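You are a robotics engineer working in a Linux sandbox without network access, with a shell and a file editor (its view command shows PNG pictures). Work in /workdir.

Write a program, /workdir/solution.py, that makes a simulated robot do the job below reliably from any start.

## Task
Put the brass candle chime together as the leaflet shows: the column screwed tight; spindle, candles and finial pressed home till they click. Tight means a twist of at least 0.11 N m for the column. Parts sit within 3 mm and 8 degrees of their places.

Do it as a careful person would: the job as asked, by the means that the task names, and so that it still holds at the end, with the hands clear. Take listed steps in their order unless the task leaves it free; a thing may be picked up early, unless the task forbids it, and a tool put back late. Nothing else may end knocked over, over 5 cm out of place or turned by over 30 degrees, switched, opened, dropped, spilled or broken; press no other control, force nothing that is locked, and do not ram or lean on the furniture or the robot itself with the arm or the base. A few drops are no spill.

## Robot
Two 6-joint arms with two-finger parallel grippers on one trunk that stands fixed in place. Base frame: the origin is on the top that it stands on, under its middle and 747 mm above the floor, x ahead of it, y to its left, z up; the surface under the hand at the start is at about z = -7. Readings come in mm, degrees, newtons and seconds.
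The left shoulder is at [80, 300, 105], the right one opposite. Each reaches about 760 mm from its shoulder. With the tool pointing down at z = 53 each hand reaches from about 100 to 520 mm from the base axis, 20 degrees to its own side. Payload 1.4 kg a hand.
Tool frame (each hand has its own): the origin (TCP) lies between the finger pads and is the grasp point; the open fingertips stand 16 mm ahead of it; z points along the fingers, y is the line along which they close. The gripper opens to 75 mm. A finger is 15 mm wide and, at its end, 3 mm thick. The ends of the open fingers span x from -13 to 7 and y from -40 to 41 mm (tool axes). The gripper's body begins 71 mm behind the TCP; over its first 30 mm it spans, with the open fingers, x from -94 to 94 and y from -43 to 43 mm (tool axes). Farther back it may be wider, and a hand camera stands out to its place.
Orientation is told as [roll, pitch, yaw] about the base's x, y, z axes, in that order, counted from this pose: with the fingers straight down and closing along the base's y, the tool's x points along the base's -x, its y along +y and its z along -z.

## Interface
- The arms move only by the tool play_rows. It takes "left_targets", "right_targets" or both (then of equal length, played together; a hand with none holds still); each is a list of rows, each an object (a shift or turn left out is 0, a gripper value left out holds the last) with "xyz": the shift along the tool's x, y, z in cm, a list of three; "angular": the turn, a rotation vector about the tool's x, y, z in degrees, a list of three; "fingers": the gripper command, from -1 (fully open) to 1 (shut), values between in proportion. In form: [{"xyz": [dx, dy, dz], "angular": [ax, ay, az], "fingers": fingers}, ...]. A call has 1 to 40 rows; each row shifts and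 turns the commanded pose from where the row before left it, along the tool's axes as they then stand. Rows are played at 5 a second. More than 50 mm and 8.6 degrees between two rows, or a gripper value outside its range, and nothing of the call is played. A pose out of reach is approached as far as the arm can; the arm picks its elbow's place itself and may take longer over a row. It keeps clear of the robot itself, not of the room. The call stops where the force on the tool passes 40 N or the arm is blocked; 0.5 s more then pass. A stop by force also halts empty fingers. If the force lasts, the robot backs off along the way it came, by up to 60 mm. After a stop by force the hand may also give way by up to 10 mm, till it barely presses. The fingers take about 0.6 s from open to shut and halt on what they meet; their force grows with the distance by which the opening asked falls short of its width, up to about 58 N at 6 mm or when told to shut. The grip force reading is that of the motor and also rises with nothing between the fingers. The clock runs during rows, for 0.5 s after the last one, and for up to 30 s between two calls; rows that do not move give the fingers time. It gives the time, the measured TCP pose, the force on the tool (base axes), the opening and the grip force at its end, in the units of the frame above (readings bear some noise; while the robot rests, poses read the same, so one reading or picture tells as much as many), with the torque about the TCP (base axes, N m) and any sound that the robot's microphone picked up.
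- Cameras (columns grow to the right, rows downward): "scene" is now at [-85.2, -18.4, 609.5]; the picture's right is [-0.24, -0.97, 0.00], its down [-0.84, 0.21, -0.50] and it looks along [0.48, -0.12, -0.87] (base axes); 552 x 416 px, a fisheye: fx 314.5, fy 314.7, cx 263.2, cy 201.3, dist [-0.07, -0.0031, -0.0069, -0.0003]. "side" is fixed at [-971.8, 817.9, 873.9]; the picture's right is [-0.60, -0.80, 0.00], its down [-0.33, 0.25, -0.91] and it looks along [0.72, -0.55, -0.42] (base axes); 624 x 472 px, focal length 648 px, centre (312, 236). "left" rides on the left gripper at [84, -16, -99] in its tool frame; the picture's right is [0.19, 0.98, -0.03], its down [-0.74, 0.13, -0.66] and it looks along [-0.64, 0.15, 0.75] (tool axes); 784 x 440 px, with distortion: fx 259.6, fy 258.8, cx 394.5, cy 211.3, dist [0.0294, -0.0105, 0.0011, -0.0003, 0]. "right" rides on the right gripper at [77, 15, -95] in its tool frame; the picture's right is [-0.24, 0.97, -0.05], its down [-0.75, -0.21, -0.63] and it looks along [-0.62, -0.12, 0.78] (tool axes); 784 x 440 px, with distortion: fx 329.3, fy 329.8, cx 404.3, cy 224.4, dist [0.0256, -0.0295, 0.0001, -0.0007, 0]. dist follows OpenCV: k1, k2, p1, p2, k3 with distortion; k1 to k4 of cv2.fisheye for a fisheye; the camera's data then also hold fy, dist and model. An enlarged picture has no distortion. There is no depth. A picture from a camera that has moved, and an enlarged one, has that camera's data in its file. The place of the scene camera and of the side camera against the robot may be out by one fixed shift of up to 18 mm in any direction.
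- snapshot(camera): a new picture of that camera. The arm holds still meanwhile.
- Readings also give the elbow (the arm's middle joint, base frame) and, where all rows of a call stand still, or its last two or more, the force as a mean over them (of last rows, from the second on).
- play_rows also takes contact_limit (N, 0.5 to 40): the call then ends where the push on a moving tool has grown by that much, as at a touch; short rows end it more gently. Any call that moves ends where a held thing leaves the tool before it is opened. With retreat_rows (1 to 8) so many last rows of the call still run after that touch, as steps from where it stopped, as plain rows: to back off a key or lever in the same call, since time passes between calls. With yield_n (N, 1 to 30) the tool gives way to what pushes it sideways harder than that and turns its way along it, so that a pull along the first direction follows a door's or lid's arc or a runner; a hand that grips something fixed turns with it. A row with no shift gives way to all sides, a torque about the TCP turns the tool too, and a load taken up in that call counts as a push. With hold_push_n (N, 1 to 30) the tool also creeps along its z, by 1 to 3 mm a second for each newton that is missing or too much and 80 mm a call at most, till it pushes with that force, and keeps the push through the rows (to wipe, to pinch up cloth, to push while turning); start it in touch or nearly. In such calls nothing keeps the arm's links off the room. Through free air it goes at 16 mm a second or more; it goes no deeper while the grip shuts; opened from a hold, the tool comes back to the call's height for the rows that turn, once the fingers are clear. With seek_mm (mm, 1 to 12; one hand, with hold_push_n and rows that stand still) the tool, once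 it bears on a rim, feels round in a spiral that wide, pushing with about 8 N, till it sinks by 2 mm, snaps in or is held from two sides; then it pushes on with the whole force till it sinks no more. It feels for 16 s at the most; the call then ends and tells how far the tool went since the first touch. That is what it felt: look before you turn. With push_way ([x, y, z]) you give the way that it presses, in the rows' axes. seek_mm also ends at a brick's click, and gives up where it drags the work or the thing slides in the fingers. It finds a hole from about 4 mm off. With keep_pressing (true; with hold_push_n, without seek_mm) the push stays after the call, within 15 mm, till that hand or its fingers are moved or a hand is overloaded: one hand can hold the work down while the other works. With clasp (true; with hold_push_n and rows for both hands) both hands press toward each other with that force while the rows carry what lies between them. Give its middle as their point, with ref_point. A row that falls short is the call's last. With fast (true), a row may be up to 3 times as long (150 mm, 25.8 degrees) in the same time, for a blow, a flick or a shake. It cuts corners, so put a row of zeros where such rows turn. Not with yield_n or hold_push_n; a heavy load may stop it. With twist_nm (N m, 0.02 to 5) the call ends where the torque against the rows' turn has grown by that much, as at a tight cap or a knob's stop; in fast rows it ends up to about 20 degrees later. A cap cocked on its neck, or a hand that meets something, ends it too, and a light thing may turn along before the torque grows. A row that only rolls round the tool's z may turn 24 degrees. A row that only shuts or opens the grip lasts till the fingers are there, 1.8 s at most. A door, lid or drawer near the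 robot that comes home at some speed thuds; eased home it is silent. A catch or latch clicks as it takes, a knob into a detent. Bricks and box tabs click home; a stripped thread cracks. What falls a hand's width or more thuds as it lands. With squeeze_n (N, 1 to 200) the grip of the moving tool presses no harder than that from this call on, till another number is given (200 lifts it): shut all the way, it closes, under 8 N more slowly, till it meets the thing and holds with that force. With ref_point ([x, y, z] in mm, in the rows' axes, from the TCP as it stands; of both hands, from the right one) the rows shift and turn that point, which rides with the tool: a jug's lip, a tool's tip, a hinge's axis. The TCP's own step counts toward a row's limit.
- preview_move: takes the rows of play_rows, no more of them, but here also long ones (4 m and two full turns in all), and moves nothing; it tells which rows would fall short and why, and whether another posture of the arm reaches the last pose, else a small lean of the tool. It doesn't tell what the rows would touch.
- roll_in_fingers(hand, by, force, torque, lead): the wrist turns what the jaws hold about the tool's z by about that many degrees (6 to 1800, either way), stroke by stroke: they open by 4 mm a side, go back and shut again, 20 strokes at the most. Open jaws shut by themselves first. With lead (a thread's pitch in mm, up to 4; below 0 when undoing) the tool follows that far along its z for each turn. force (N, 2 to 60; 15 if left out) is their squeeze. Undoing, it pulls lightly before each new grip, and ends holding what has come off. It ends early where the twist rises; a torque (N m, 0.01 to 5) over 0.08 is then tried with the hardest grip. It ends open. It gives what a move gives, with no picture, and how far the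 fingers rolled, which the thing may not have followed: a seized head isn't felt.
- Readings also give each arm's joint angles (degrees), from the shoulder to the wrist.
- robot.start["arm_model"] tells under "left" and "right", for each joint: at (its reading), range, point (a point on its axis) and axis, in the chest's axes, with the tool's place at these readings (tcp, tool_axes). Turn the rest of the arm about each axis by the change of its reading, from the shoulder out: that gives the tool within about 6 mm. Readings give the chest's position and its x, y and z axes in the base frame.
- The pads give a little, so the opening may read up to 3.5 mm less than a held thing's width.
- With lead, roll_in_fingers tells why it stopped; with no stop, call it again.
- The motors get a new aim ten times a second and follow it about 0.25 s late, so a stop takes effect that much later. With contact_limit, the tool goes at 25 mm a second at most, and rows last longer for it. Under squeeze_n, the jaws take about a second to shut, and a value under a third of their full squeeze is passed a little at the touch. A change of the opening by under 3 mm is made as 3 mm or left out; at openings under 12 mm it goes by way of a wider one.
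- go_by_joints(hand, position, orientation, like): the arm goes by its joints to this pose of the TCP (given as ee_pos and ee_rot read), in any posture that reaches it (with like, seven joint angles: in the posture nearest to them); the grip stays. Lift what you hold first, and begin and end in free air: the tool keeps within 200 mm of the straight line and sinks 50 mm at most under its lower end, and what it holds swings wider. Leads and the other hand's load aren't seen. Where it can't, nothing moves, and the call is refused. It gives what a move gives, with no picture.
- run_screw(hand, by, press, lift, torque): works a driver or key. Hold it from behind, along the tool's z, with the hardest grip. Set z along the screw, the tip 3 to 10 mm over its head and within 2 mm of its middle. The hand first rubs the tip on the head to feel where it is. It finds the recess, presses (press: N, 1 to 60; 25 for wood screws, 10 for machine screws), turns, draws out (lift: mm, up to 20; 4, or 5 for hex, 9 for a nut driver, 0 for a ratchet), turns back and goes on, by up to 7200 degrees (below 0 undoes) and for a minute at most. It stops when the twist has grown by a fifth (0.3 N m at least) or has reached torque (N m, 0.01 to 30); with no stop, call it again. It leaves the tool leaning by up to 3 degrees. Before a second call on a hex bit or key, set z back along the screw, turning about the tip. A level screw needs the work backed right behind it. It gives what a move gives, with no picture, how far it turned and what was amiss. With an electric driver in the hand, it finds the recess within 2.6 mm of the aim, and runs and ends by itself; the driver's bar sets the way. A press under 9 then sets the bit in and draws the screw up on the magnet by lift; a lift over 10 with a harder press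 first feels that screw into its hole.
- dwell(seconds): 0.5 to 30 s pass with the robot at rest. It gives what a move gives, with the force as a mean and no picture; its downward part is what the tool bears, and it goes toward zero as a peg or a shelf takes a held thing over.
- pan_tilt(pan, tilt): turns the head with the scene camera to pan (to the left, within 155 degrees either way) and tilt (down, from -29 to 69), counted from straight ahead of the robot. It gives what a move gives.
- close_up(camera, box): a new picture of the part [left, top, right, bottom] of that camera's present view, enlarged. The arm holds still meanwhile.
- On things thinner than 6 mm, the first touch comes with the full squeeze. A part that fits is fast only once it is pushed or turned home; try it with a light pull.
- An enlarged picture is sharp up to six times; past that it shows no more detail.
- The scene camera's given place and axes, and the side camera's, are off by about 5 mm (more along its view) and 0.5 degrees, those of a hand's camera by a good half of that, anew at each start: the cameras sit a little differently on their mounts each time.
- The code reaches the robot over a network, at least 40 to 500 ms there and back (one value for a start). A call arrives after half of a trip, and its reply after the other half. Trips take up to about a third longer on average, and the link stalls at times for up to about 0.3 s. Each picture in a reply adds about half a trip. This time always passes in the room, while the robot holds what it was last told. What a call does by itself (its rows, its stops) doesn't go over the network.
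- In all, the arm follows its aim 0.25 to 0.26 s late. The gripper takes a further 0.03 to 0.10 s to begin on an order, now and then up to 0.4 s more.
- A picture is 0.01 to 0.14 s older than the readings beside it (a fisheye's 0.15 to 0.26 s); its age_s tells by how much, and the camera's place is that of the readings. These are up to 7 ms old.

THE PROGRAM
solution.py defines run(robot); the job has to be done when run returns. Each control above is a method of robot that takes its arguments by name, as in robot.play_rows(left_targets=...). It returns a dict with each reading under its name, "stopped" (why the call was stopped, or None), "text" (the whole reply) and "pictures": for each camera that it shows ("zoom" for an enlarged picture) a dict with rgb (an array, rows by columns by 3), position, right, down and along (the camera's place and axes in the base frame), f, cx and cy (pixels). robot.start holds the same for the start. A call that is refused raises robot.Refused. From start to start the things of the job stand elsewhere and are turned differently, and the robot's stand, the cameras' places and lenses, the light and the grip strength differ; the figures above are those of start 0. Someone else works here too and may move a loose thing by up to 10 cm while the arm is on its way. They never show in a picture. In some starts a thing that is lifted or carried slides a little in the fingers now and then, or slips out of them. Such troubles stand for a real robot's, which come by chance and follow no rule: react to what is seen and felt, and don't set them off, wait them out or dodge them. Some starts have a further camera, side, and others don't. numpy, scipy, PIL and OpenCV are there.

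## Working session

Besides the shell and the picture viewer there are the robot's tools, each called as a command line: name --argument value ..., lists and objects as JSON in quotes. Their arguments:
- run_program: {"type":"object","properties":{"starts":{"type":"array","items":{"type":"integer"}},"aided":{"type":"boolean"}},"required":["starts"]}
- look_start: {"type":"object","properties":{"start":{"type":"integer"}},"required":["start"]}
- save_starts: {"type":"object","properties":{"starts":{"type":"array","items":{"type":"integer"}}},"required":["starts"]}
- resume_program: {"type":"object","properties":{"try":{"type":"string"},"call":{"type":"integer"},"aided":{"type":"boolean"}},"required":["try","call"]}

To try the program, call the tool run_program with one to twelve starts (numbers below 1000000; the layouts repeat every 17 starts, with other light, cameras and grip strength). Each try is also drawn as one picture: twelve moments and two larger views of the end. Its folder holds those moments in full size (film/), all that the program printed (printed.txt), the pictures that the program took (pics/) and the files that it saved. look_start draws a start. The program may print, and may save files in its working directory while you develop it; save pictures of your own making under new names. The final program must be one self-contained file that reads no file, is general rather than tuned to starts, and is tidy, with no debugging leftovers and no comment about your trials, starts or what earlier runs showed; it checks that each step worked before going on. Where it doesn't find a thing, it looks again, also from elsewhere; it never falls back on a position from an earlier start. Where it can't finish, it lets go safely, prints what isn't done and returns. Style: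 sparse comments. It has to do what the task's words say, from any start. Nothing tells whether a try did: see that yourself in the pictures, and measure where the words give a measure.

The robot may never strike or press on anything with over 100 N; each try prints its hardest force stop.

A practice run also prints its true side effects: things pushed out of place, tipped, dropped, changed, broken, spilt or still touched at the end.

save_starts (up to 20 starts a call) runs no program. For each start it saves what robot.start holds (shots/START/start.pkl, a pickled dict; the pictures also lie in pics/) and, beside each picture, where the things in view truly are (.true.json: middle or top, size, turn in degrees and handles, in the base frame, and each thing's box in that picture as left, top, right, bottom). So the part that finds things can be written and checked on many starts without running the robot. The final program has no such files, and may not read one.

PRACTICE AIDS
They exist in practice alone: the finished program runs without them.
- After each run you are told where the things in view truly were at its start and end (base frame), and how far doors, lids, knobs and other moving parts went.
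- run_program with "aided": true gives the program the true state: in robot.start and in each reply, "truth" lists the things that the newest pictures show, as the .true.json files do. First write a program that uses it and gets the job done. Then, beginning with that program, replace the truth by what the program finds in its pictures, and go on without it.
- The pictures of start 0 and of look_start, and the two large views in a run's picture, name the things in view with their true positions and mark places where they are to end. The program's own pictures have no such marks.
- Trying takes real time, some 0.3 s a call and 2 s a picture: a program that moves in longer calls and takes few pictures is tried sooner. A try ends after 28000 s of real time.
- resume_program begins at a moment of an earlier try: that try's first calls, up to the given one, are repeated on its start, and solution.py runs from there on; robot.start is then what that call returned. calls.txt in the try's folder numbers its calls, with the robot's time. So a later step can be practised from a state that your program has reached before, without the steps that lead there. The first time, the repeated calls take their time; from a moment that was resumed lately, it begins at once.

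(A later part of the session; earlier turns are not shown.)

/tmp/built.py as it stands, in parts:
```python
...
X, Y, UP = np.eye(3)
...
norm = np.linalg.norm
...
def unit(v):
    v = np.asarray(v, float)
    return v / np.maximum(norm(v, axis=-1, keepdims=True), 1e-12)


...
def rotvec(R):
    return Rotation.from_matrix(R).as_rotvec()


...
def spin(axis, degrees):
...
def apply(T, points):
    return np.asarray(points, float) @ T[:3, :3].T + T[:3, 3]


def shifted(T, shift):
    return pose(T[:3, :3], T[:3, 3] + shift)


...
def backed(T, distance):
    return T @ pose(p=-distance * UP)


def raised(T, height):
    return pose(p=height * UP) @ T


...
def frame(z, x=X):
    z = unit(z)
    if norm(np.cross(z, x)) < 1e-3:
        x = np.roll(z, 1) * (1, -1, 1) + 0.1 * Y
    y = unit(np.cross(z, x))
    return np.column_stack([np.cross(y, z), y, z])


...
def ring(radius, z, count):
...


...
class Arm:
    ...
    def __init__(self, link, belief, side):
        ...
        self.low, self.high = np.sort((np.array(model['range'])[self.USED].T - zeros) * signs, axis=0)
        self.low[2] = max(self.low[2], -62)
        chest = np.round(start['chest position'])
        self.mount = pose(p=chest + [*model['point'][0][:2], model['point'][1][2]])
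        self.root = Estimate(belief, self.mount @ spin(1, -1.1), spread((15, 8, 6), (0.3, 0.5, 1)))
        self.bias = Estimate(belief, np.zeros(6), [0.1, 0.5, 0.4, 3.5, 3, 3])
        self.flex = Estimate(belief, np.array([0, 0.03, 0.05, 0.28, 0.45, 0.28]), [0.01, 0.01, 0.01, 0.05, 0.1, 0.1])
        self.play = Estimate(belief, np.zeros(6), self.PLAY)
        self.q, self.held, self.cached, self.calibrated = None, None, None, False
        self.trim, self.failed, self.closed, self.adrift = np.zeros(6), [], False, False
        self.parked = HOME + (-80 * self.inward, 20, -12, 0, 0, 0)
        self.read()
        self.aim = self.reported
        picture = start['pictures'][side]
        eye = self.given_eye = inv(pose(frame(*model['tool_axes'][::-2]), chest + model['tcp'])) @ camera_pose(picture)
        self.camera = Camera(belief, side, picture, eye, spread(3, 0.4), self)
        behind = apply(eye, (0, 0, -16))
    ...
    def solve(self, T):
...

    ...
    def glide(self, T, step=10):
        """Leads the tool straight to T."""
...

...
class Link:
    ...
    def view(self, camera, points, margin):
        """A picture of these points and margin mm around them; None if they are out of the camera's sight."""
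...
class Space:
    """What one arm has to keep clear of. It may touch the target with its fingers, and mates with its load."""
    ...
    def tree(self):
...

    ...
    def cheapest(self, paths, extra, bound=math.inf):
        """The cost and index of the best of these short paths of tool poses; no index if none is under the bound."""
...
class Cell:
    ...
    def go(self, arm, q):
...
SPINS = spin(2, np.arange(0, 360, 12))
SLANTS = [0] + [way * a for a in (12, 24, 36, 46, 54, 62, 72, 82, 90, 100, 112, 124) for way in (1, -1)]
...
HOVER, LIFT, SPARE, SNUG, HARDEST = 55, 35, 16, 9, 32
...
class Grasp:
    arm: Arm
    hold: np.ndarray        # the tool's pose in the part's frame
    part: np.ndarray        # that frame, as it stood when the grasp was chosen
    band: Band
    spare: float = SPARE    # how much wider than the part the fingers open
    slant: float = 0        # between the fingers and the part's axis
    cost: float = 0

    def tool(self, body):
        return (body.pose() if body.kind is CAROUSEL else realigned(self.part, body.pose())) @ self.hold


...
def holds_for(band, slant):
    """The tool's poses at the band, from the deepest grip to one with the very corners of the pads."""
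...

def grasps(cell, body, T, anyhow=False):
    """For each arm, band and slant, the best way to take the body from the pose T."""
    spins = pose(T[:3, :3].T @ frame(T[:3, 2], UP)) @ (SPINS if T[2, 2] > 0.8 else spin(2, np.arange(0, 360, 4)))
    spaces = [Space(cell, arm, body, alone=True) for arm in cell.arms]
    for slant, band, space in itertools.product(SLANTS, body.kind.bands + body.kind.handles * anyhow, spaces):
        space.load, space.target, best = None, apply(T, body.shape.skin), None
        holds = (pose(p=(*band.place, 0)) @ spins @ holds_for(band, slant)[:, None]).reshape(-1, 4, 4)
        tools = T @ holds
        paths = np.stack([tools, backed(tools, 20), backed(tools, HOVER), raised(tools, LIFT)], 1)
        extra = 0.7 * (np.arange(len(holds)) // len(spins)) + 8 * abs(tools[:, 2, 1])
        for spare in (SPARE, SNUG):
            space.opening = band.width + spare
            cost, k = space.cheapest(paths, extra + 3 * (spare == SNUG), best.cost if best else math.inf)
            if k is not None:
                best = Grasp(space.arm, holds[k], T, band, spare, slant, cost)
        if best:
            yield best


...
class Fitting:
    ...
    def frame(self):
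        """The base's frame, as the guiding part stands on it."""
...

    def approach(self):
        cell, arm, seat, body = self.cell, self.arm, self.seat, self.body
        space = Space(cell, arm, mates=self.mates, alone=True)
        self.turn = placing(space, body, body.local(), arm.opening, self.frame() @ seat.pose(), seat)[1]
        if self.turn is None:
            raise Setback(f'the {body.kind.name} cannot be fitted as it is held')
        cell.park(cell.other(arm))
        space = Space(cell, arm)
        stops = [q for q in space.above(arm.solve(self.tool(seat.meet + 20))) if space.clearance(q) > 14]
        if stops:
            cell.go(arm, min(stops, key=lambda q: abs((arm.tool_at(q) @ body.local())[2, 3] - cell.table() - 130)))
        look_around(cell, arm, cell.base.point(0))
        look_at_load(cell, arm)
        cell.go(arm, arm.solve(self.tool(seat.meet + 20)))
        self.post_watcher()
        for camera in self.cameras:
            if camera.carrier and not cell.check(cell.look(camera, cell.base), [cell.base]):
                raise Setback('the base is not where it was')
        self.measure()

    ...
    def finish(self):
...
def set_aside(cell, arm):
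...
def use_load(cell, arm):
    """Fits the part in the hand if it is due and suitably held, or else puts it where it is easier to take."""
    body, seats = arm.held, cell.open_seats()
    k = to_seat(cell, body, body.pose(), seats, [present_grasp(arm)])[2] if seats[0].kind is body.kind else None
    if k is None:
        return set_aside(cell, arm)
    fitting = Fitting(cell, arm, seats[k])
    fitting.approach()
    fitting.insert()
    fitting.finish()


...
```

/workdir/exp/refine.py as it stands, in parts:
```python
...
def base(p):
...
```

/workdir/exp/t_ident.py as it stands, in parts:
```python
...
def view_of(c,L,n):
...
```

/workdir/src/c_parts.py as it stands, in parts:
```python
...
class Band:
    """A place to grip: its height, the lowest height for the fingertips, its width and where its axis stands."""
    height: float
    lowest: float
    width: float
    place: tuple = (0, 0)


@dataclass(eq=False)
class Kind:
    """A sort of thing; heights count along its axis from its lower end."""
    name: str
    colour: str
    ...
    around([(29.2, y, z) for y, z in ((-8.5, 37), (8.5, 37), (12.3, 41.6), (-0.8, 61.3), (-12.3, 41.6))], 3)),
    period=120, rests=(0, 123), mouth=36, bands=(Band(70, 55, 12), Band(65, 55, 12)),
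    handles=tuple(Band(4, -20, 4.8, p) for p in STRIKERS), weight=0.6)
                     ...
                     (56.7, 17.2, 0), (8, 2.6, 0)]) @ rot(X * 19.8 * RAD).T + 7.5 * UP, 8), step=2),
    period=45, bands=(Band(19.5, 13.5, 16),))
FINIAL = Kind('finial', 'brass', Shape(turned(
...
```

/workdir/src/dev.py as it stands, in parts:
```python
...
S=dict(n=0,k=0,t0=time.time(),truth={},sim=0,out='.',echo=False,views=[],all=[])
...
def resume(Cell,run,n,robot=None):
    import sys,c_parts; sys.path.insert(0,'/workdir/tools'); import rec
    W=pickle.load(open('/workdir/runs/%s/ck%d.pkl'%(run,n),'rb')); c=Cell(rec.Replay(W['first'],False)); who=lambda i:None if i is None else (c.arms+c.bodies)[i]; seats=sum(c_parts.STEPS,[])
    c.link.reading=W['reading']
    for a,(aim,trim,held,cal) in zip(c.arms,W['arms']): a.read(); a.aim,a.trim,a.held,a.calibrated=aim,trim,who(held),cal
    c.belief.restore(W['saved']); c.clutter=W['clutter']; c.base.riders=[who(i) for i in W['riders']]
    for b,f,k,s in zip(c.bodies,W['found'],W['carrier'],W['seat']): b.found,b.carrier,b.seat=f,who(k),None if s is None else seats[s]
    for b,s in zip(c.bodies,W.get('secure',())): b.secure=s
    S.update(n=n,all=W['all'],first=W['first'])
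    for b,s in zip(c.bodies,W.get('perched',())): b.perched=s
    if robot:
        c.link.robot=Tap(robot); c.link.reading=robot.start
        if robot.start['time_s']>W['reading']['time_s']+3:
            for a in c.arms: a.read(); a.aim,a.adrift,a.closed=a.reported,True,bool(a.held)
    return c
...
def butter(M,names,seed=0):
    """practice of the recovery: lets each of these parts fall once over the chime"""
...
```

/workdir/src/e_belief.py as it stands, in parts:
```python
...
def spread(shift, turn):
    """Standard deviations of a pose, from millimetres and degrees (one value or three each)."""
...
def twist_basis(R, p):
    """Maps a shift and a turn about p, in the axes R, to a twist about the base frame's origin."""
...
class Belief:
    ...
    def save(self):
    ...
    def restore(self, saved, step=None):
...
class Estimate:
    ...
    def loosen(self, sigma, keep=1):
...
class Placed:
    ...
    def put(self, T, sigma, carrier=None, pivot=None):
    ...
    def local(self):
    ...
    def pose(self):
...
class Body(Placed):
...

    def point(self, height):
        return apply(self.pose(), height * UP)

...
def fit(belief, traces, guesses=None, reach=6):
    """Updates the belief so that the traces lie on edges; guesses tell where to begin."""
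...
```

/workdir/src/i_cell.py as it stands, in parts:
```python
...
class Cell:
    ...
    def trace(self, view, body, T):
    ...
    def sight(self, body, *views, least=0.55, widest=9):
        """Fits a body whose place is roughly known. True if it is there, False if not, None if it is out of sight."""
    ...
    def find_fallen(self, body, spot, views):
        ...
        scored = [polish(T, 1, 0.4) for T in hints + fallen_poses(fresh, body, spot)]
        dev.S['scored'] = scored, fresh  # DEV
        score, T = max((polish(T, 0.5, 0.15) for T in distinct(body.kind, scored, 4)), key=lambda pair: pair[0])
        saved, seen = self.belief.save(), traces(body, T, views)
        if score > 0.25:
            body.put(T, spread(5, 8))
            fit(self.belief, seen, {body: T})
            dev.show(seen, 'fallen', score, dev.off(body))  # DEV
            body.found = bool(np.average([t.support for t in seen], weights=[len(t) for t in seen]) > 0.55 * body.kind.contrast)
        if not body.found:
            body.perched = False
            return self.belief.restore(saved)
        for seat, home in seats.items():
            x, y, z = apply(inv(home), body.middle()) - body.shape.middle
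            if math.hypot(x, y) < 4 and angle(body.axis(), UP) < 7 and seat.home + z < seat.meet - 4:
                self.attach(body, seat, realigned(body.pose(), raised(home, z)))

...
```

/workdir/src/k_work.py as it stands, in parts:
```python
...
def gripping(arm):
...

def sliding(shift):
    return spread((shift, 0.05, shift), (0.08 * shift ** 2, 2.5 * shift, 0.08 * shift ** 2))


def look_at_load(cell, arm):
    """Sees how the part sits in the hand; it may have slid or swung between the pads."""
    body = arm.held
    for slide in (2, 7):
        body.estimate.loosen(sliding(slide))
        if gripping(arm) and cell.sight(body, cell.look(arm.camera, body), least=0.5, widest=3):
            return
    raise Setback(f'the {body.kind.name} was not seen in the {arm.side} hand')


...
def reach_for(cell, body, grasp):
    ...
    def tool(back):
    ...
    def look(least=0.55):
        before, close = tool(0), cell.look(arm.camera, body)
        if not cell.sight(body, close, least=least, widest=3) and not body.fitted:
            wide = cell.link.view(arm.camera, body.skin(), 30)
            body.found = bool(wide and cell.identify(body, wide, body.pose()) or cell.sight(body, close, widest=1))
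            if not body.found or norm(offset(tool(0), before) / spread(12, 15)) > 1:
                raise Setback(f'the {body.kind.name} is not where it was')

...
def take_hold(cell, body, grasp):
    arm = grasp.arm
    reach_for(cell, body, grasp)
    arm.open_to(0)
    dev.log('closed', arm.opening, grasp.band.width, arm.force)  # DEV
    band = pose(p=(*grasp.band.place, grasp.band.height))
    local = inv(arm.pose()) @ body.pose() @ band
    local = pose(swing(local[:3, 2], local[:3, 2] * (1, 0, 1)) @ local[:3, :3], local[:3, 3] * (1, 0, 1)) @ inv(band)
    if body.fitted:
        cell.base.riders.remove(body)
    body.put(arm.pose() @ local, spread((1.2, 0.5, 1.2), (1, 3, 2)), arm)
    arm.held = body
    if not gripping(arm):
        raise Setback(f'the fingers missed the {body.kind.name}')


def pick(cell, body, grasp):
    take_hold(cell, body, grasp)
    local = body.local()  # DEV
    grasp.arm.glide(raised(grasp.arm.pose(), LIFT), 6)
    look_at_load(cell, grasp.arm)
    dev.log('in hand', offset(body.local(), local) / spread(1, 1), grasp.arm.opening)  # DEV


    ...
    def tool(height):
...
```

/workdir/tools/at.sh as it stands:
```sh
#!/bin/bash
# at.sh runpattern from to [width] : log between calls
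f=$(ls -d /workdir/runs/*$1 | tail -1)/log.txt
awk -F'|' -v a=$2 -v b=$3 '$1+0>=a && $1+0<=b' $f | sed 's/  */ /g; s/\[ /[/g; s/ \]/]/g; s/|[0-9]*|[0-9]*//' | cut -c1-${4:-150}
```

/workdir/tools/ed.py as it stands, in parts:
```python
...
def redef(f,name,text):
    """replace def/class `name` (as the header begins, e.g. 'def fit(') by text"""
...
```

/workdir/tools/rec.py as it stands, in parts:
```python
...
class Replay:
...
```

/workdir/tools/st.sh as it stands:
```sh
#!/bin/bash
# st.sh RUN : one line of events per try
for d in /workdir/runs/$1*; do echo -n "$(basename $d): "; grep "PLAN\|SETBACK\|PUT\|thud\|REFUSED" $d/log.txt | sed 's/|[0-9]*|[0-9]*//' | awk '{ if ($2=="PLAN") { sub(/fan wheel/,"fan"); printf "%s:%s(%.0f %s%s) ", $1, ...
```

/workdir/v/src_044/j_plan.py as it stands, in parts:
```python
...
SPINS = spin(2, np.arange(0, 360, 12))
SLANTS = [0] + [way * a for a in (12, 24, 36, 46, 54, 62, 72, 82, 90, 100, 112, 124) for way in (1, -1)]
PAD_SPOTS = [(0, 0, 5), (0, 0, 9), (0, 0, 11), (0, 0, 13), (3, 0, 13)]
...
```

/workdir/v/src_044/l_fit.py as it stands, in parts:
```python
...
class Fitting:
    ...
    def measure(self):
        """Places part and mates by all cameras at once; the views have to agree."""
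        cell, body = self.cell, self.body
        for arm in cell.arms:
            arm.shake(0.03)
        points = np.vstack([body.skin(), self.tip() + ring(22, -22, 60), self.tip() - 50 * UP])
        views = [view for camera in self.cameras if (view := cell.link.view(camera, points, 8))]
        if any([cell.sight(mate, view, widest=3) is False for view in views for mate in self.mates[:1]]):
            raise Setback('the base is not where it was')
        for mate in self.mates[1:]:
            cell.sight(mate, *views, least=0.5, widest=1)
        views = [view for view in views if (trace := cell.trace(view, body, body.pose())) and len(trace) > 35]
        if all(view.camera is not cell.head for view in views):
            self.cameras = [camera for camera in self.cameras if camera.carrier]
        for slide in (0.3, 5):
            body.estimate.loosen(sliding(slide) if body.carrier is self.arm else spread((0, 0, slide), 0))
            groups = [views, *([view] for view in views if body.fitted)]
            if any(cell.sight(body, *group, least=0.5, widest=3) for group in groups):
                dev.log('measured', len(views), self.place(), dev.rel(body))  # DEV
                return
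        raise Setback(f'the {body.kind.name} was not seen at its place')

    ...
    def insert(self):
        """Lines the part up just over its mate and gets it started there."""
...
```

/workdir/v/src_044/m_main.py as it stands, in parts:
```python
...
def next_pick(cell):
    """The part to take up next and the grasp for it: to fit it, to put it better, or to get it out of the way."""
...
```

```bash
cd /workdir && cat exp/slips.py | head -40; cd exp && python3 slips.py 2>&1 | tail -50 | cut -c1-220; cd ..; bash tools/st.sh 044 | cut -c1-700
```

```text
import pickle,glob,sys,numpy as np
np.set_printoptions(precision=1,suppress=True,linewidth=200)
for d in sorted(sum([glob.glob('/workdir/runs/%s*'%r) for r in sys.argv[1:]],[])):
    f=open(d+'/replies.pkl','rb'); R=[]
    while True:
        try: R.append(pickle.load(f))
        except Exception: break
    for i,(n,name,k,r) in enumerate(R):
        if 'left the tool' in str(r.get('stopped')):
            side='left' if 'left_targets' in k else 'right'
            print(d[-11:],side,r['stopped'][:18])
            j=i
            while not (R[j][1]=='play_rows' and R[j][2].get(side+'_targets',[{}])[0].get('fingers')==1): j-=1
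            for n,name,k,r in R[j:i+1]:
                if side+'_targets' in k: print('    ',n,len(k[side+'_targets']),r['time_s'],r[side+'_ee_pos'],r[side+'_ee_rot'],r[side+'_grip_width'],r[side+'_finger_force'])
044_start36: 58:col(5 r-46) 241:spi(5 r-24) 293:bel(1 l-12) 334:bel(2 l-24) 378:can(2 l0) 423:can(2 l12) 471:can(2 l0) 524:can(3 r36) 574:car(2 r-36) 617:fan(1 r24) [633  fan wheel was not seen in right hand] [653  right arm stopped in row 7 (right hand): held thing lef] [704  not found: fan wheel] [752  not found: fan wheel] [795  not found: fan wheel] [843  not found: fan wheel] [889  not found: fan wheel] [948  not found: fan wheel] [996  not found: fan wheel] [1044  not found: fan wheel] [1090  not found: fan wheel] [1136  not found: fan wheel] [1183  not found: fan wheel] [1226  not found: fan wheel] [1272  not found: fan wheel] [1318  not found: fan wheel] 1320|2720|179
044_start39: 59:col(8 r-46) 242:spi(5 r-12) 289:bel(1 l-12) 334:bel(2 r36) 383:can(2 l12) 436:can(2 l0) 495:can(3 l-12) 545:can(3 l-24) 594:car(4 r-36) 639:fan(2 r36) 685:fin(10 r54) [689  there is too little room round finial] 695:fin(14 r72) 736|1714|62
044_start41: 65:col(10 r-36) 250:spi(5 r-12) 298:bel(1 r0) 343:bel(1 r12) 387:can(2 l0) 431:can(1 r12) 474:can(2 l-12) 520:can(2 r-12) 568:car(1 r24) 611:fan(1 r24) 655:fin(10 r62) 694|1656|71
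044_start43: 61:col(14 r-90) 73:PUT-column 91:col(4 r-46) 276:spi(5 r-24) 330:bel(2 r36) 381:bel(1 r12) 427:can(1 r12) 481:can(1 r0) 535:can(1 r12) 592:can(2 r12) 637:car(2 r24) [649  right arm stopped in row 7 (right hand): held thing lef] 659:car(3 r24) 702:fan(1 r24) 748:fin(10 r62) 790|1751|90
044_start44: [51  right camera could not be tied to base] 84:col(9 r72) [136  base is not where it was] 280:spi(5 r-24) 341:bel(1 r-12) 402:bel(1 l0) 452:can(1 l0) 504:can(2 l12) 557:can(2 l12) 605:can(3 l12) 649:car(4 r-36) 695:fan(1 r24) 753:fin(19 r-82) 766:PUT-finial 783:fin(7 r-46) 827|2047|92
044_start46: 63:col(11 r-72) [74  right arm stopped in row 7 (right hand): held thing left] 82:col(14 r-62) [86  there is too little room round column] 91:col(15 r-72) [124  right arm stopped in row 8 (right hand): held thing lef] 276:spi(5 r-24) 329:bel(2 l36) 376:bel(2 r36) 420:can(2 l-12) 466:can(4 r46) 512:can(3 r24) 563:can(3 r24) 624:car(17 r-72) 636:PUT-carousel [639  carousel was not seen in right hand] [646  carousel was not seen in right hand] [652  carousel was not seen in right hand] 658:PUT-carousel 676:car(12 r90) 717:fan(1 r24) 760:fin(9 r62) 802|1923|146
044_start47: 80:col(8 l-62) [84  column is not where it was] 111:col(16 l-72) 320:spi(5 r-24) 367:bel(1 l-12) 422:bel(3 l-36) 469:can(2 l12) 521:can(2 l0) 575:can(2 l-12) 624:can(3 l-24) 682:car(2 r36) 726:fan(2 r36) 780:fin(12 r82) 825|2090|77
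044_start49: 58:col(7 r62) 72:THUD [72  right arm stopped in row 23 (right hand): held thing lef] [126  not found: column] 150:col(20 r-100) [155  column is not where it was] [204  not found: column] [252  not found: column] [299  not found: column] [354  not found: column] [399  not found: column] [449  not found: column] [494  not found: column] [548  not found: column] [593  not found: column] [643  not found: column] [698  not found: column] 698|1782|210
```

```bash
cd /workdir && bash tools/at.sh 044_start36 617 654 170 | grep -v "settle" | head -70; echo; bash tools/at.sh 044_start46 624 676 170 | grep -v settle | head -70
```

```text
617 CHECKPOINT next fan wheel
617 PLAN fan wheel 1.22 right 24 16 16 0.58 off [-0.6 0.3 0.5] tilt 0/0
620 sight #417 r/fan e:0.94(260,1.00) [0.5 0.4 0.6] [2.3 1.8 2.] 0.00
621 sight #418 r/parto:0.79(152,0.52) [-0. 0. 0.1] [0.7 0.7 0.8] 0.00
623 sight #419 r/fan e:0.88(259,1.00) [-0.2 -1. -0.6] [1.3 1.2 1.1] 0.00
626 sight #420 r/fan e:0.82(243,0.93) [0.1 0.8 -0.1] [1.2 1.2 1.] 0.00
626 grasp miss [-0.19 0.7 -0.17]
627 closed 14.40 16 [0.7 -0.6 1.4]
629 sight #421 r/fan e:0.84(231,0.89) [-0.1 0. 0.2] [2.4 0.9 2.4] 0.00
629 in hand [-0.17 -0.08 0.08 0.18 0.14 -0.04] 14.40
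631 sight #422 r/candb:0.93(90,0.45) [-0.2 0.4 -0.4] [3.3 2.8 3.1] 0.00
632 sight #423 r/fan e:0.29(234,0.90) [-2.1 -0.3 -1.3] [1.6 1.5 2.1] 0.00
632 sight #424 r/fan e:0.28(236,0.91) [-0.4 -0.2 -1.9] [1.6 1.5 2.1] 0.00
633 sight #425 r/fan e:0.46(241,0.93) [-3.2 -1. -1.2] [5.4 5. 7.3] 0.00
633 sight #426 r/fan e:0.46(235,0.90) [-0.3 -0.7 -1.7] [5.4 5. 7.3] 0.00
633 SETBACK the fan wheel was not seen in the right hand
638 sight #427 s/base:0.49(113,0.43) [0.8 -0. -1.7] [0.7 0.7 0.7] 0.05
638 CHECKPOINT next fan wheel
639 sight #432 r/fan e:0.51(241,0.93) [0.9 2.3 -1.6] [1.5 7.5 7.6] 0.00
639 sight #433 r/fan e:0.55(234,0.90) [0.3 1.2 -1.3] [1.5 7.5 7.6] 0.00
641 sight #434 r/base:0.82(59,0.10) [-1.1 -1.2 1.3] [2.7 2.6 2.1] 0.00
641 sight #435 r/candb:0.86(56,0.28) [-0.5 0. -0.2] [0.9 0.8 1.] 0.00
642 sight #436 r/fan e:0.40(246,0.95) [0.2 -0.8 -4.6] [1. 2. 2.1] 0.00
642 sight #437 r/fan e:0.67(245,0.94) [0.6 1. -5.5] [1. 2. 2.1] 0.05
645 sight #438 r/base:0.95(57,0.12) [0.8 -0.5 0.2] [1.4 1.4 1.1] 0.00
646 sight #439 l/base:0.87(166,0.33) [0.6 1. -0.9] [1.7 2.6 2.2] 0.00
649 sight #440 l/colu:0.82(110,0.35) [0.6 -0.6 -0.6] [0.8 0.9 0.9] 0.00
649 sight #441 r/spin:0.87(34,0.18)
649 sight #442 l/spin:0.84(66,0.34) [-0.1 -0.4 0.9] [0.7 0.7 0.7] 0.00
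649 sight #443 r/carol:0.79(134,0.39)
649 sight #444 l/carol:0.67(254,0.78) [0.4 -0.2 -0.5] [0.7 0.7 0.7] 0.00
649 sight #445 r/fan e:0.85(249,0.96)
649 sight #446 s/fan e:0.83(191,0.73)
649 sight #447 l/fan e:0.80(196,0.97) [0.7 0.3 -0.2] [0.8 0.8 0.8] 0.00
649 measured 3 [-1.11 2.05 213.47] true r2 h212 y4 t1
653 >> play_rows stopped in row 7 (right hand): the held thing left the tool; the commanded pose is now the measured one [stopped in row 7 (right hand): the held thing le
653 SETBACK the right arm stopped in row 7 (right hand): the held thing left the tool; the commanded pose is now the measured one

624 sight #459 s/base:0.52(135,0.52) [-0. -0.5 -0.7] [0.7 0.7 0.7] 0.00
624 CHECKPOINT next carousel
624 PLAN carousel 17.05 right -72 4.80 16 2.40 off [-0.4 -1.5 0.9] tilt 123/123
627 sight #465 r/carol:0.82(260,1.00) [-0.5 -1.1 -1.1] [1.7 2.2 1.5] 0.00
628 sight #466 r/parto:0.68(95,0.32) [0.1 1.2 0.4] [0.8 0.9 1.] 0.00
630 sight #467 r/carol:0.73(260,1.00) [0.2 0.1 0.1] [1.1 1.4 1.] 0.00
633 sight #468 r/carol:0.70(260,1.00) [-0.5 -0.8 0.1] [1. 1.4 1.] 0.00
633 grasp miss [-0.92 -0.87 -0.1]
634 closed 4.20 4.80 [0.3 -0.6 0.]
636 sight #469 r/carol:0.70(251,0.97) [-0.1 -0.3 -0.5] [2.2 1.5 2.4] 0.00
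636 in hand [0.28 -0.15 0.56 0.15 0.08 -0.29] 4.20
636 PUT carousel [189.39 11.83 46.93] [0.27 -0.8 -0.54]
638 sight #470 r/carol:0.26(246,0.95) [0.4 2. -1.6] [0.9 2. 2.1] 0.00
638 sight #471 r/carol:0.28(249,0.96) [0.5 1.4 -1.4] [0.9 2. 2.1] 0.00
639 sight #472 r/carol:0.32(247,0.95) [0.5 2.2 -1.5] [2.3 7. 7.3] 0.00
639 sight #473 r/carol:0.32(247,0.95) [0.3 2.5 -1.9] [2.3 7. 7.3] 0.00
639 SETBACK the carousel was not seen in the right hand
644 sight #474 s/base:0.53(129,0.50) [-0.6 -0.5 0.1] [0.7 0.7 0.7] 0.00
644 CHECKPOINT next carousel
645 sight #480 r/carol:0.22(249,0.96) [-1.2 -3.2 -4.8] [1.5 7.5 7.6] 0.02
645 sight #481 r/carol:0.44(249,0.96) [-1.3 -2.8 -4.8] [1.5 7.5 7.6] 0.04
646 sight #482 r/carol:0.23(248,0.95) [-1.2 -3.2 -5.] [2. 10.1 10.3] 0.02
646 sight #483 r/carol:0.24(248,0.95) [-1.2 -3.3 -4.7] [2. 10.1 10.3] 0.02
646 SETBACK the carousel was not seen in the right hand
650 sight #484 s/base:0.52(129,0.50) [-0.6 -0.5 -0.] [0.7 0.7 0.7] 0.00
650 CHECKPOINT next carousel
651 sight #490 r/carol:0.21(247,0.95) [-1.1 -2.9 -4.6] [2. 10.3 10.5] 0.00
651 sight #491 r/carol:0.19(247,0.95) [-1.1 -3.8 -5.5] [2. 10.3 10.5] 0.01
652 sight #492 r/carol:0.31(248,0.95) [-1.2 -3.2 -4.4] [2.4 12.4 12.6] 0.03
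652 sight #493 r/carol:0.33(247,0.95) [-1.2 -3.3 -5.5] [2.4 12.4 12.6] 0.02
652 SETBACK the carousel was not seen in the right hand
656 sight #494 s/base:0.52(131,0.50) [-0.6 -0.4 -0.1] [0.7 0.7 0.7] 0.00
656 CHECKPOINT next carousel
657 sight #500 r/carol:0.19(249,0.96) [-1. -3.2 -5.] [2.4 12.6 12.8] 0.00
657 sight #501 r/carol:0.19(246,0.95) [-1.2 -3. -5.2] [2.4 12.6 12.8] 0.01
658 sight #502 r/carol:0.46(250,0.96) [-1.2 -3.5 -5.2] [2.8 14.3 14.6] 0.04
658 sight #503 r/carol:0.68(251,0.97) [-1.3 -3.9 -4.6] [2.8 14.3 14.6] 0.08
658 PUT carousel [189.39 11.83 46.93] [0.27 -0.8 -0.54]
660 sight #504 r/carol:0.70(248,0.95) [0. 0.1 0.] [1.2 1.9 2.1] 0.00
661 sight #505 r/candb:0.96(190,0.95) [-0.4 2.1 0.6] [2.6 2.3 3.] 0.00
664 down -3 [1.04 0.74 0.6 0.36 -0.1 0.17] [0.3 0. -0.7]
665 down -7 [0.77 1.44 -3.11 0.38 -0.24 0.13] [-0.2 -0.2 0.3]
666 down -11 [1.06 1.43 -4.89 0.48 -0.23 0.03] [1.6 0.4 -0.3]
668 opened [0.19 0.01 0.19] [-0.5 -0.3 -0.3]
670 sight #506 r/carol:0.78(260,1.00) [4.2 1. -0.6] [40.1 40.1 4.2] 0.00
670 stands True off [0.9 -1.8 -0.] tilt 123/123
676 sight #507 s/base:0.54(130,0.50) [-0.3 -0.6 -0.5] [0.7 0.7 0.7] 0.00
676 CHECKPOINT next carousel
676 PLAN carousel 12.39 right 90 12 16 5.54 off [0.5 -1.8 0.8] tilt 123/123
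```

```bash
cd /workdir && D=runs/044_start36/dbg; E=runs/044_start46/dbg; python3 tools/mont.py v/m.jpg 3 0.62 $D/0421.jpg $D/0425.jpg $D/0437.jpg $E/0469.jpg $E/0472.jpg $E/0503.jpg
```

```text
(no output)
```

View /workdir/v/m.jpg

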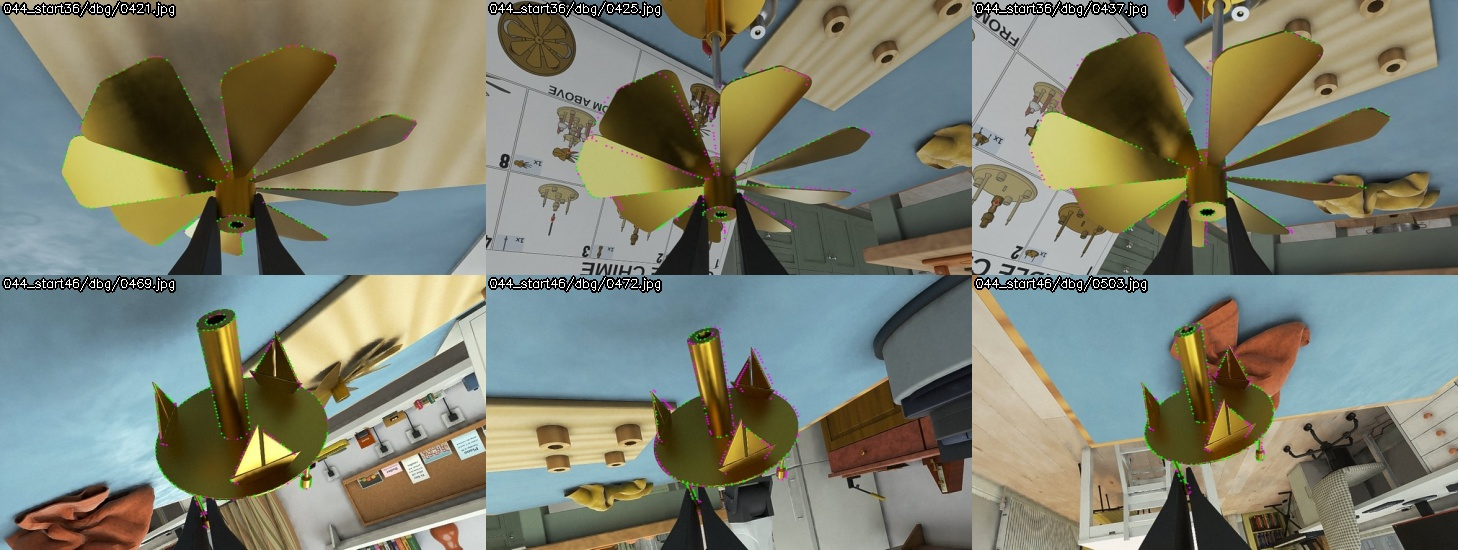

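```bash
cd /workdir && cat tools/rec.py; cat exp/t_ident.py | head -40; grep -n "pivot" src/*.py | cut -c1-170; ls runs/044_start36/pics | tail -3; ls v/scenes
```

```text
"""load a recorded run"""
import pickle,glob,cv2,json,os,sys
def load(run,pics=True):
    f=open(run+'/replies.pkl','rb');L=[]
    while True:
        try: L.append(pickle.load(f))
        except Exception: break
    if not pics: return L
    files=sorted(glob.glob(run+'/pics/*.png'),key=lambda s:(int(os.path.basename(s).split('_')[0]),s))
    for n,name,k,r in L:
        for c,p in r.get('pictures',{}).items():
            m=[x for x in files if x.endswith('_'+c+'.png')]
            if m: p['file']=m[0]; files.remove(m[0])
    return L
def full(r):
    r=dict(r)
    if 'pictures' in r: r['pictures']={c:dict(p,rgb=cv2.imread(p['file'])[...,::-1] if 'file' in p else __import__('numpy').zeros(p['rgb'],'uint8')) for c,p in r['pictures'].items()}
    return r
class End(BaseException): pass
class Replay:
    class Refused(Exception): pass
    def __init__(s,run,pics=True): s.L=load(run,pics); s.start=full(s.L[0][3]); s.i=0
    def __getattr__(s,name):
        if name.startswith('_'): raise AttributeError(name)
        def f(**k):
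            s.i+=1
            if 'dev' in sys.modules: sys.modules['dev'].S['n']=s.i
            if s.i>=len(s.L) or s.L[s.i][1]!=name: raise End(f'diverged at {s.i}: {name}')
            r=s.L[s.i][3]
            if 'refused' in r: raise s.Refused(r['refused'])
            return full(r)
        return f
import sys; sys.path[:0]=['/workdir/src','/workdir/tools']
from m_main import *; import rec,glob,re
dev.S.update(out='/tmp',echo=True)
def load(run):
    n=min(int(re.findall(r'ck(\d+)',f)[0]) for f in glob.glob(f'/workdir/runs/{run}/ck*.pkl'))
    return dev.resume(Cell,run,n),rec.load('/workdir/runs/'+run)
def view_of(c,L,n):
    class R:
        Refused=KeyError
        def close_up(s,**k): return rec.full(L[n][3])
    c.link.robot=R(); c.link.reading=next(r for _,_,_,r in L[n::-1] if 'left_ee_pos' in r)
    for a in c.arms: a.read()
    cam={'scene':c.head,'left':c.arms[0].camera,'right':c.arms[1].camera}[L[n][2]['camera']]
    return c.link.enlarge(cam,[0]*4)
if __name__=='__main__':
  for run,n,k,p in (('035_start12',57,CAROUSEL,None),('035_start12',69,CAROUSEL,None),('035_start10',20,SPINDLE,None),('035_start10',21,SPINDLE,None),('035_start11',20,SPINDLE,None),('034_start18',19,BELL,None)):
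    c,L=load(run); v=view_of(c,L,n); b=c.all(k)[-1]; print(run,n); print(c.identify(b,v,pose()))
src/e_belief.py:66:    def __init__(self, belief, T, sigma, carrier=None, pivot=(0, 0, 0)):
src/e_belief.py:68:        self.carrier, self.pivot = carrier, np.array(pivot, float)
src/e_belief.py:70:    def put(self, T, sigma, carrier=None, pivot=None):
src/e_belief.py:72:        self.pivot = self.pivot if pivot is None else np.array(pivot, float)
src/e_belief.py:73:        T = T @ pose(p=self.pivot)
src/e_belief.py:77:        return self.estimate.value @ pose(p=-self.pivot)
src/e_belief.py:98:        super().__init__(belief, np.eye(4), spread(1, 1), pivot=kind.shape.middle)
src/i_cell.py:213:            body.estimate.value = T @ pose(p=body.pivot + (0, 0, self.table() - T[2, 3]))
src/i_cell.py:218:            T = pose(frame(UP * T[2, 2], T[:3, 0]), apply(T, body.pivot)) @ pose(p=-body.pivot)
998_zoom.png
999_zoom.json
999_zoom.png
045_start49_0078_col.pkl
```

```bash
cd /workdir && python3 - <<'E'
import sys; sys.path.insert(0,'tools'); from ed import *
sub('e_belief.py','''    def put(self, T, sigma, carrier=None, pivot=None):
        self.carrier = carrier
        self.pivot = self.pivot if pivot is None else np.array(pivot, float)
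        T = T @ pose(p=self.pivot)
''','''    def put(self, T, sigma, carrier=None):
        self.carrier, T = carrier, T @ pose(p=self.pivot)
''')
sub('e_belief.py','''    def point(self, height):
''','''    def may_have_slid(self, shift):
        """Allows for a slide of about that many millimetres between the pads, and a turn about them."""
        sigma = spread((shift, 0.05, shift), (0.1 * shift ** 2, 2 * shift, 0.1 * shift ** 2))
        root = twist_basis(np.eye(3), 9 * UP - self.estimate.value[:3, 3]) * sigma
        self.belief.cov[self.estimate.at, self.estimate.at] += root @ root.T

    def point(self, height):
''')
redef('k_work.py','def sliding(','')
sub('k_work.py','body.estimate.loosen(sliding(slide))','body.may_have_slid(slide)')
sub('l_fit.py','''            body.estimate.loosen(sliding(slide) if body.carrier is self.arm else spread((0, 0, slide), 0))
''','''            if body.fitted:
                body.estimate.loosen(spread((0, 0, slide), 0))
            else:
                body.may_have_slid(slide)
''')
sub('i_cell.py','''            body.found = bool(np.average([t.support for t in seen], weights=[len(t) for t in seen]) > 0.55 * body.kind.contrast)
''','''            body.found = bool(sum(len(t) * (t.support - 0.55 * body.kind.contrast) for t in seen) > 0)
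''')
E
cat > exp/t_slide.py <<'E'
import sys; sys.path[:0]=['/workdir/src','/workdir/tools']
from m_main import *; import rec,t_ident,time
dev.S.update(out='/tmp',echo=False)
for run,ck,ns in (('044_start36',617,(632,633,639,642)),('044_start46',624,(638,639,645,658))):
    c=dev.resume(Cell,run,ck); R=rec.Replay('/workdir/runs/'+run); R.i=ck; c.link.robot=R
    b,g=next_pick(c); pick(c,b,g); arm=g.arm; saved=c.belief.save(); L0=b.local()
    print(run,'down in tool',-arm.pose()[2,:3])
    for n in ns:
        res=[]
        for seed in range(6):
            c.belief.restore(saved); c.rng=np.random.default_rng(seed); v=t_ident.view_of(c,R.L,n); ok=0; t0=time.process_time()
            for slide in (2,7):
                b.may_have_slid(slide)
                if c.sight(b,v,least=.5,widest=3): ok=slide; break
            t=c.trace(v,b,b.pose()); fit(c.belief,[t]); D=b.local()@inv(L0)
            res.append('%d:%.2f'%(ok,t.support))
            if t.support>.6: last=(apply(D,9*UP)-9*UP,rotvec(D[:3,:3])/RAD)
        print(n,res,locals().get('last'),-arm.pose()[2,:3],'%.1fs'%(time.process_time()-t0)); last=None
E
cd exp && python3 t_slide.py
```

```text
044_start36 down in tool [ 0.4  -0.    0.92]
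632 ['2:0.60', '2:0.73', '2:0.74', '2:0.59', '2:0.59', '2:0.60'] (array([ 1.47, -0.1 ,  0.9 ]), array([-0.13,  0.27,  2.15])) [ 0.52 -0.01  0.85] 0.1s
633 ['2:0.58', '2:0.65', '2:0.62', '2:0.80', '2:0.62', '2:0.82'] (array([1.08, 0.01, 1.59]), array([ 1.47, -1.06,  3.3 ])) [ 0.52 -0.01  0.85] 0.2s
639 ['2:0.85', '2:0.86', '2:0.87', '2:0.85', '2:0.87', '2:0.86'] (array([1.09, 0.02, 1.58]), array([ 1.4 , -0.88,  3.29])) [ 0.49 -0.    0.87] 0.1s
642 ['2:0.88', '2:0.89', '2:0.88', '7:0.88', '2:0.88', '2:0.89'] (array([3.64, 0.07, 5.76]), array([2.23, 0.87, 4.78])) [0.53 0.07 0.85] 0.2s
044_start46 down in tool [ 0.77 -0.24  0.59]
638 ['2:0.79', '2:0.77', '2:0.79', '2:0.79', '2:0.79', '2:0.80'] (array([-0.07, -0.12,  0.2 ]), array([ 2.36, -1.57, -0.9 ])) [0.78 0.01 0.63] 0.1s
639 ['2:0.80', '2:0.81', '2:0.80', '2:0.81', '2:0.80', '2:0.80'] (array([-0.1 , -0.13,  0.29]), array([ 2.33, -1.54, -0.89])) [0.78 0.01 0.63] 0.1s
645 ['2:0.67', '2:0.71', '2:0.73', '2:0.73', '2:0.72', '2:0.70'] (array([-0.25, -0.48,  0.72]), array([ 4.74, -4.86, -1.39])) [ 0.5  -0.    0.87] 0.1s
658 ['2:0.76', '2:0.72', '2:0.73', '2:0.73', '2:0.73', '2:0.73'] (array([-0.25, -0.45,  0.66]), array([ 4.96, -4.81, -1.38])) [ 0.5  -0.    0.87] 0.1s
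```

```bash
cd /workdir && cat runs/04[14]_*/log.txt runs/038*/log.txt 2>/dev/null | grep -B1 "in hand" | grep sight | sed 's/.*[lr]\/\([a-z ]*\):\([0-9.]*\).*/\1 \2/' | sed 's/fan e/fan/' | sort | awk '{a[$1]=a[$1]" "$2} END{for(k in a) print k, a[k]}'
sed -i 's/(0.1 \* shift \*\* 2, 2 \* shift, 0.1 \* shift \*\* 2))/(shift \/ 2, 2 * shift, shift \/ 2))/' src/e_belief.py; cd exp; python3 t_slide.py
```

```text
bell  0.79 0.80 0.80 0.83 0.84 0.86 0.86 0.86 0.87 0.87 0.87 0.88 0.88 0.89 0.89 0.89 0.89 0.89 0.90 0.90 0.91 0.92 0.92 0.93 0.95 0.98
fini  0.80 0.81 0.81 0.82 0.84 0.86 0.86 0.88 0.88 0.89 0.89 0.91 0.92 0.92 0.93
fan  0.77 0.82 0.84 0.84 0.85 0.85 0.86 0.87 0.88 0.89 0.89 0.92 0.93
cand  0.79 0.79 0.81 0.83 0.87 0.87 0.87 0.87 0.88 0.89 0.89 0.89 0.89 0.90 0.90 0.90 0.90 0.90 0.90 0.90 0.90 0.90 0.91 0.91 0.91 0.91 0.91 0.91 0.91 0.91 0.92 0.92 0.92 0.92 0.92 0.92 0.92 0.93 0.93 0.93 0.93 0.94 0.94 0.94 0.94 0.94 0.95 0.95 0.95 0.95 0.95 0.96
spin  0.71 0.74 0.80 0.81 0.82 0.82 0.83 0.84 0.85 0.86 0.86 0.87 0.88
colu  0.66 0.70 0.72 0.74 0.75 0.76 0.78 0.79 0.80 0.81 0.82 0.84 0.84 0.84 0.85 0.86 0.89
carol  0.70 0.72 0.73 0.79 0.81 0.84 0.85 0.85 0.85 0.85 0.85 0.86 0.87 0.89 0.89
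044_start36 down in tool [ 0.4  -0.    0.92]
632 ['2:0.81', '2:0.81', '2:0.81', '2:0.82', '2:0.81', '2:0.81'] (array([1.08, 0.02, 1.58]), array([ 1.55, -1.05,  3.35])) [ 0.52 -0.01  0.85] 0.1s
633 ['2:0.82', '2:0.82', '2:0.82', '2:0.83', '2:0.82', '2:0.82'] (array([ 1.06, -0.01,  1.61]), array([ 1.59, -1.1 ,  3.36])) [ 0.52 -0.01  0.85] 0.1s
639 ['2:0.86', '2:0.86', '2:0.87', '2:0.86', '2:0.88', '2:0.86'] (array([1.03, 0.01, 1.68]), array([ 1.59, -0.82,  3.41])) [ 0.49 -0.    0.87] 0.1s
642 ['2:0.88', '2:0.89', '2:0.88', '2:0.89', '2:0.88', '2:0.59'] (array([3.6 , 0.05, 5.85]), array([2.31, 0.84, 4.79])) [0.53 0.07 0.85] 0.1s
044_start46 down in tool [ 0.77 -0.24  0.59]
638 ['2:0.81', '2:0.81', '2:0.81', '2:0.81', '2:0.82', '2:0.81'] (array([-0.08, -0.08, -0.05]), array([ 2.8, -1.6, -0.9])) [0.78 0.01 0.63] 0.1s
639 ['2:0.82', '2:0.82', '2:0.82', '2:0.81', '2:0.81', '2:0.82'] (array([-0.11, -0.12,  0.05]), array([ 2.68, -1.55, -0.9 ])) [0.78 0.01 0.63] 0.1s
645 ['2:0.70', '2:0.72', '2:0.72', '2:0.72', '2:0.72', '2:0.70'] (array([-0.39, -0.16,  0.66]), array([ 5.14, -4.75, -1.67])) [ 0.5  -0.    0.87] 0.1s
658 ['2:0.73', '2:0.75', '2:0.74', '2:0.74', '2:0.73', '2:0.73'] (array([-0.31, -0.42,  0.77]), array([ 4.89, -4.76, -1.44])) [ 0.5  -0.    0.87] 0.1s
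```

```bash
cd /workdir && python3 - <<'E'
import sys; sys.path.insert(0,'tools'); from ed import *
sub('k_work.py','''    for slide in (2, 7):
        body.may_have_slid(slide)
        if gripping(arm) and cell.sight(body, cell.look(arm.camera, body), least=0.5, widest=3):
''','''    for slide, least in ((2, 0.62), (7, 0.5)):
        body.may_have_slid(slide)
        if gripping(arm) and cell.sight(body, cell.look(arm.camera, body), least=least, widest=3):
''')
sub('k_work.py','''def look_at_load(cell, arm):''','''def barely_held(arm):
    """Whether the middle of the part's band has slid out from between the pads."""
    x, _, z = apply(arm.held.local(), arm.band.middle)
    return x > 5.5 or z > 15.5


def look_at_load(cell, arm):''')
sub('k_work.py','''        if not cell.sight(body, close, least=least, widest=3) and not body.fitted:
            wide = cell.link.view(arm.camera, body.skin(), 30)
''','''        if not cell.sight(body, close, least=0.5 if body.perched else least, widest=3) and not body.fitted:
            wide = not body.perched and cell.link.view(arm.camera, body.skin(), 30)
''')
sub('k_work.py','band = pose(p=(*grasp.band.place, grasp.band.height))','band = pose(p=grasp.band.middle)')
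sub('k_work.py','''    arm.held = body
    if not gripping''','''    arm.held, arm.band = body, grasp.band
    if not gripping''')
sub('k_work.py','grasp.arm.glide(raised(grasp.arm.pose(), LIFT), 6)','grasp.arm.glide(shifted(grasp.arm.pose(), grasp.lift), 6)')
sub('c_parts.py','''    place: tuple = (0, 0)

''','''    place: tuple = (0, 0)

    @property
    def middle(self):
        return *self.place, self.height

''')
sub('f_arm.py','self.q, self.held, self.cached, self.calibrated = None, None, None, False','self.q, self.held, self.band, self.cached, self.calibrated = None, None, None, None, False')
sub('j_plan.py','''    cost: float = 0

''','''    cost: float = 0
    lift: tuple = (0, 0, LIFT)

''')
redef('j_plan.py','def grasps(','''
def lifts(space, body, T):
    """Straight shifts that free the body: upward or, from among other parts, those on which it rubs least."""
    skin, found = apply(T, body.shape.skin), []
    if body.fitted or norm((skin - space.cell.base.middle())[:, :2], axis=1).min() > 75:
        return [LIFT * UP]
    for way in unit(np.vstack([UP, *(ring(1, z, 12) for z in (3, 1.2, 0.5, 0.15))])):
        cost = -3 * way[2]
        for far in range(5, 160, 5):
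            rooms = space.tree.query(skin + far * way, distance_upper_bound=12)[0]
            cost += 0.2 + (rooms < 3).sum()
            if far >= LIFT and rooms.min() > 10:
                break
        found.append((cost, far * way))
    found.sort(key=lambda pair: pair[0])
    return [shift for cost, shift in found[:4] if cost < 1.5 * found[0][0] + 5]


def grasps(cell, body, T, anyhow=False):
    """For each arm, band and slant, the best way to take the body from the pose T."""
    spins = pose(T[:3, :3].T @ frame(T[:3, 2], UP)) @ (SPINS if T[2, 2] > 0.8 else spin(2, np.arange(0, 360, 4)))
    spaces = [Space(cell, arm, body, alone=True) for arm in cell.arms]
    shifts = lifts(spaces[0], body, T)
    for slant, band, space in itertools.product(SLANTS, body.kind.bands + body.kind.handles * anyhow, spaces):
        space.load, space.target, best = None, apply(T, body.shape.skin), None
        holds = (pose(p=(*band.place, 0)) @ spins @ holds_for(band, slant)[:, None]).reshape(-1, 4, 4)
        tools = T @ holds
        extra = 0.7 * (np.arange(len(holds)) // len(spins)) + 8 * abs(tools[:, 2, 1])
        for (rank, lift), spare in itertools.product(enumerate(shifts), (SPARE, SNUG)):
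            out = [pose(p=p) @ tools for p in np.linspace(lift, 0, round(norm(lift) / 25), endpoint=False)]
            space.opening = band.width + spare
            cost, k = space.cheapest(np.stack([tools, backed(tools, 20), backed(tools, HOVER), *out], 1),
                                     extra + rank + 3 * (spare == SNUG), best.cost if best else math.inf)
            if k is not None:
                best = Grasp(space.arm, holds[k], T, band, spare, slant, cost, lift)
        if best:
            yield best
''')
sub('l_fit.py','''    def approach(self):
        cell, arm, seat, body = self.cell, self.arm, self.seat, self.body
''','''    def draw_near(self):
        """Stops well over the seat, to see that base and part are still as they were."""
        cell, arm, seat, body = self.cell, self.arm, self.seat, self.body
''')
sub('l_fit.py','''        look_at_load(cell, arm)
        cell.go(arm, arm.solve(self.tool(seat.meet + 20)))
''','''        look_at_load(cell, arm)

    def approach(self):
        cell, arm = self.cell, self.arm
        cell.go(arm, arm.solve(self.tool(self.seat.meet + 20)))
''')
sub('m_main.py','''    fitting.approach()
''','''    fitting.draw_near()
    if barely_held(arm) and body.kind.slimness < 6 and not arm.failed:
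        return set_aside(cell, arm)
    fitting.approach()
''')
sub('m_main.py','''    fitting.insert()
    fitting.finish()
''','''    fitting.insert()
    return fitting.finish()
''')
sub('dev.py','''    for b,s in zip(c.bodies,W.get('perched',())): b.perched=s
''','''    for b,s in zip(c.bodies,W.get('perched',())): b.perched=s
    for a in c.arms: a.band=a.held and a.held.kind.bands[0]
''')
E
python3 tools/build.py /tmp/built.py -u; sed -i 's/body.pose() if body.kind is CAROUSEL else/body.pose() if body.kind is CAROUSEL else/' src/j_plan.py; bash tools/plans.sh | cut -c1-200
```

```text
unused run
unused numpy
unused __len__
2437 lines
0 fin r36(9)
1 fin l-46(8)
2 fin r-54(9)
3 col r62s(14); car r0>stand[180  20] car r36(1); fin l-46(8)
4 fin r-100>LAY[ 296 -393] fin r-46(8)
5 col r-46(8); fin r54(10)
6 col r-72>LAY[170 121] col r-46(3) 12s; fin r72(10)
7 col r-36(10); fin r62(10)
8 fin r-36(8)
9 col r-90>LAY[145 -40] col r-46(4) 18s; fin r62(10)
10 fin r-72>LAY[401  17] col r72(9) 13s; fin r-46(7)
11 fin r90(16)
12 col r-72(12); car r-72>LAY[189  11] car r90(10) 38s; fin r62(10)
13 col l-62(8); fin r82(12)
14 fin r-46s>LAY[164  97] col r62(7); fin r-46(7)
15 fin r82(14)
16 fin r100(17)
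```

```bash
cd /workdir && python3 - <<'E'
import sys; sys.path.insert(0,'tools'); from ed import *
sub('c_parts.py','''    period=45, bands=(Band(19.5, 13.5, 16),))''','''    period=45, rests=(0, 180), rocks=62, bands=(Band(19.5, 13.5, 16),), handles=(Band(2.5, -20, 16),))''')
sub('c_parts.py','rests=(0, 123), mouth','rests=(0, 123, 62), mouth')
sub('j_plan.py','''SLANTS = [0] + [way * a for a in (12, 24, 36, 46, 54, 62, 72, 82, 90, 100, 112, 124) for way in (1, -1)]''','''SLANTS = [0] + [way * a for a in (12, 24, 36, 46, 54, 62, 72, 82, 90, 100, 112, 124, 140, 165) for way in (1, -1)]''')
E
cat > solution.py <<'E'
import sys,os; sys.path.insert(0,'/workdir/src')
import m_main,dev
def run(robot):
    k=int(os.getcwd().split('start')[-1]); dev.S['most']=1
    dev.butter(m_main,[['spindle','bell','candle','finial'],['carousel','fan wheel','finial'],['column','candle','fan wheel'],['bell','carousel','finial']][k%4],k)
    m_main.run(dev.Tap(robot))
E
cp -r src v/src_046
```

```text
(no output)
```

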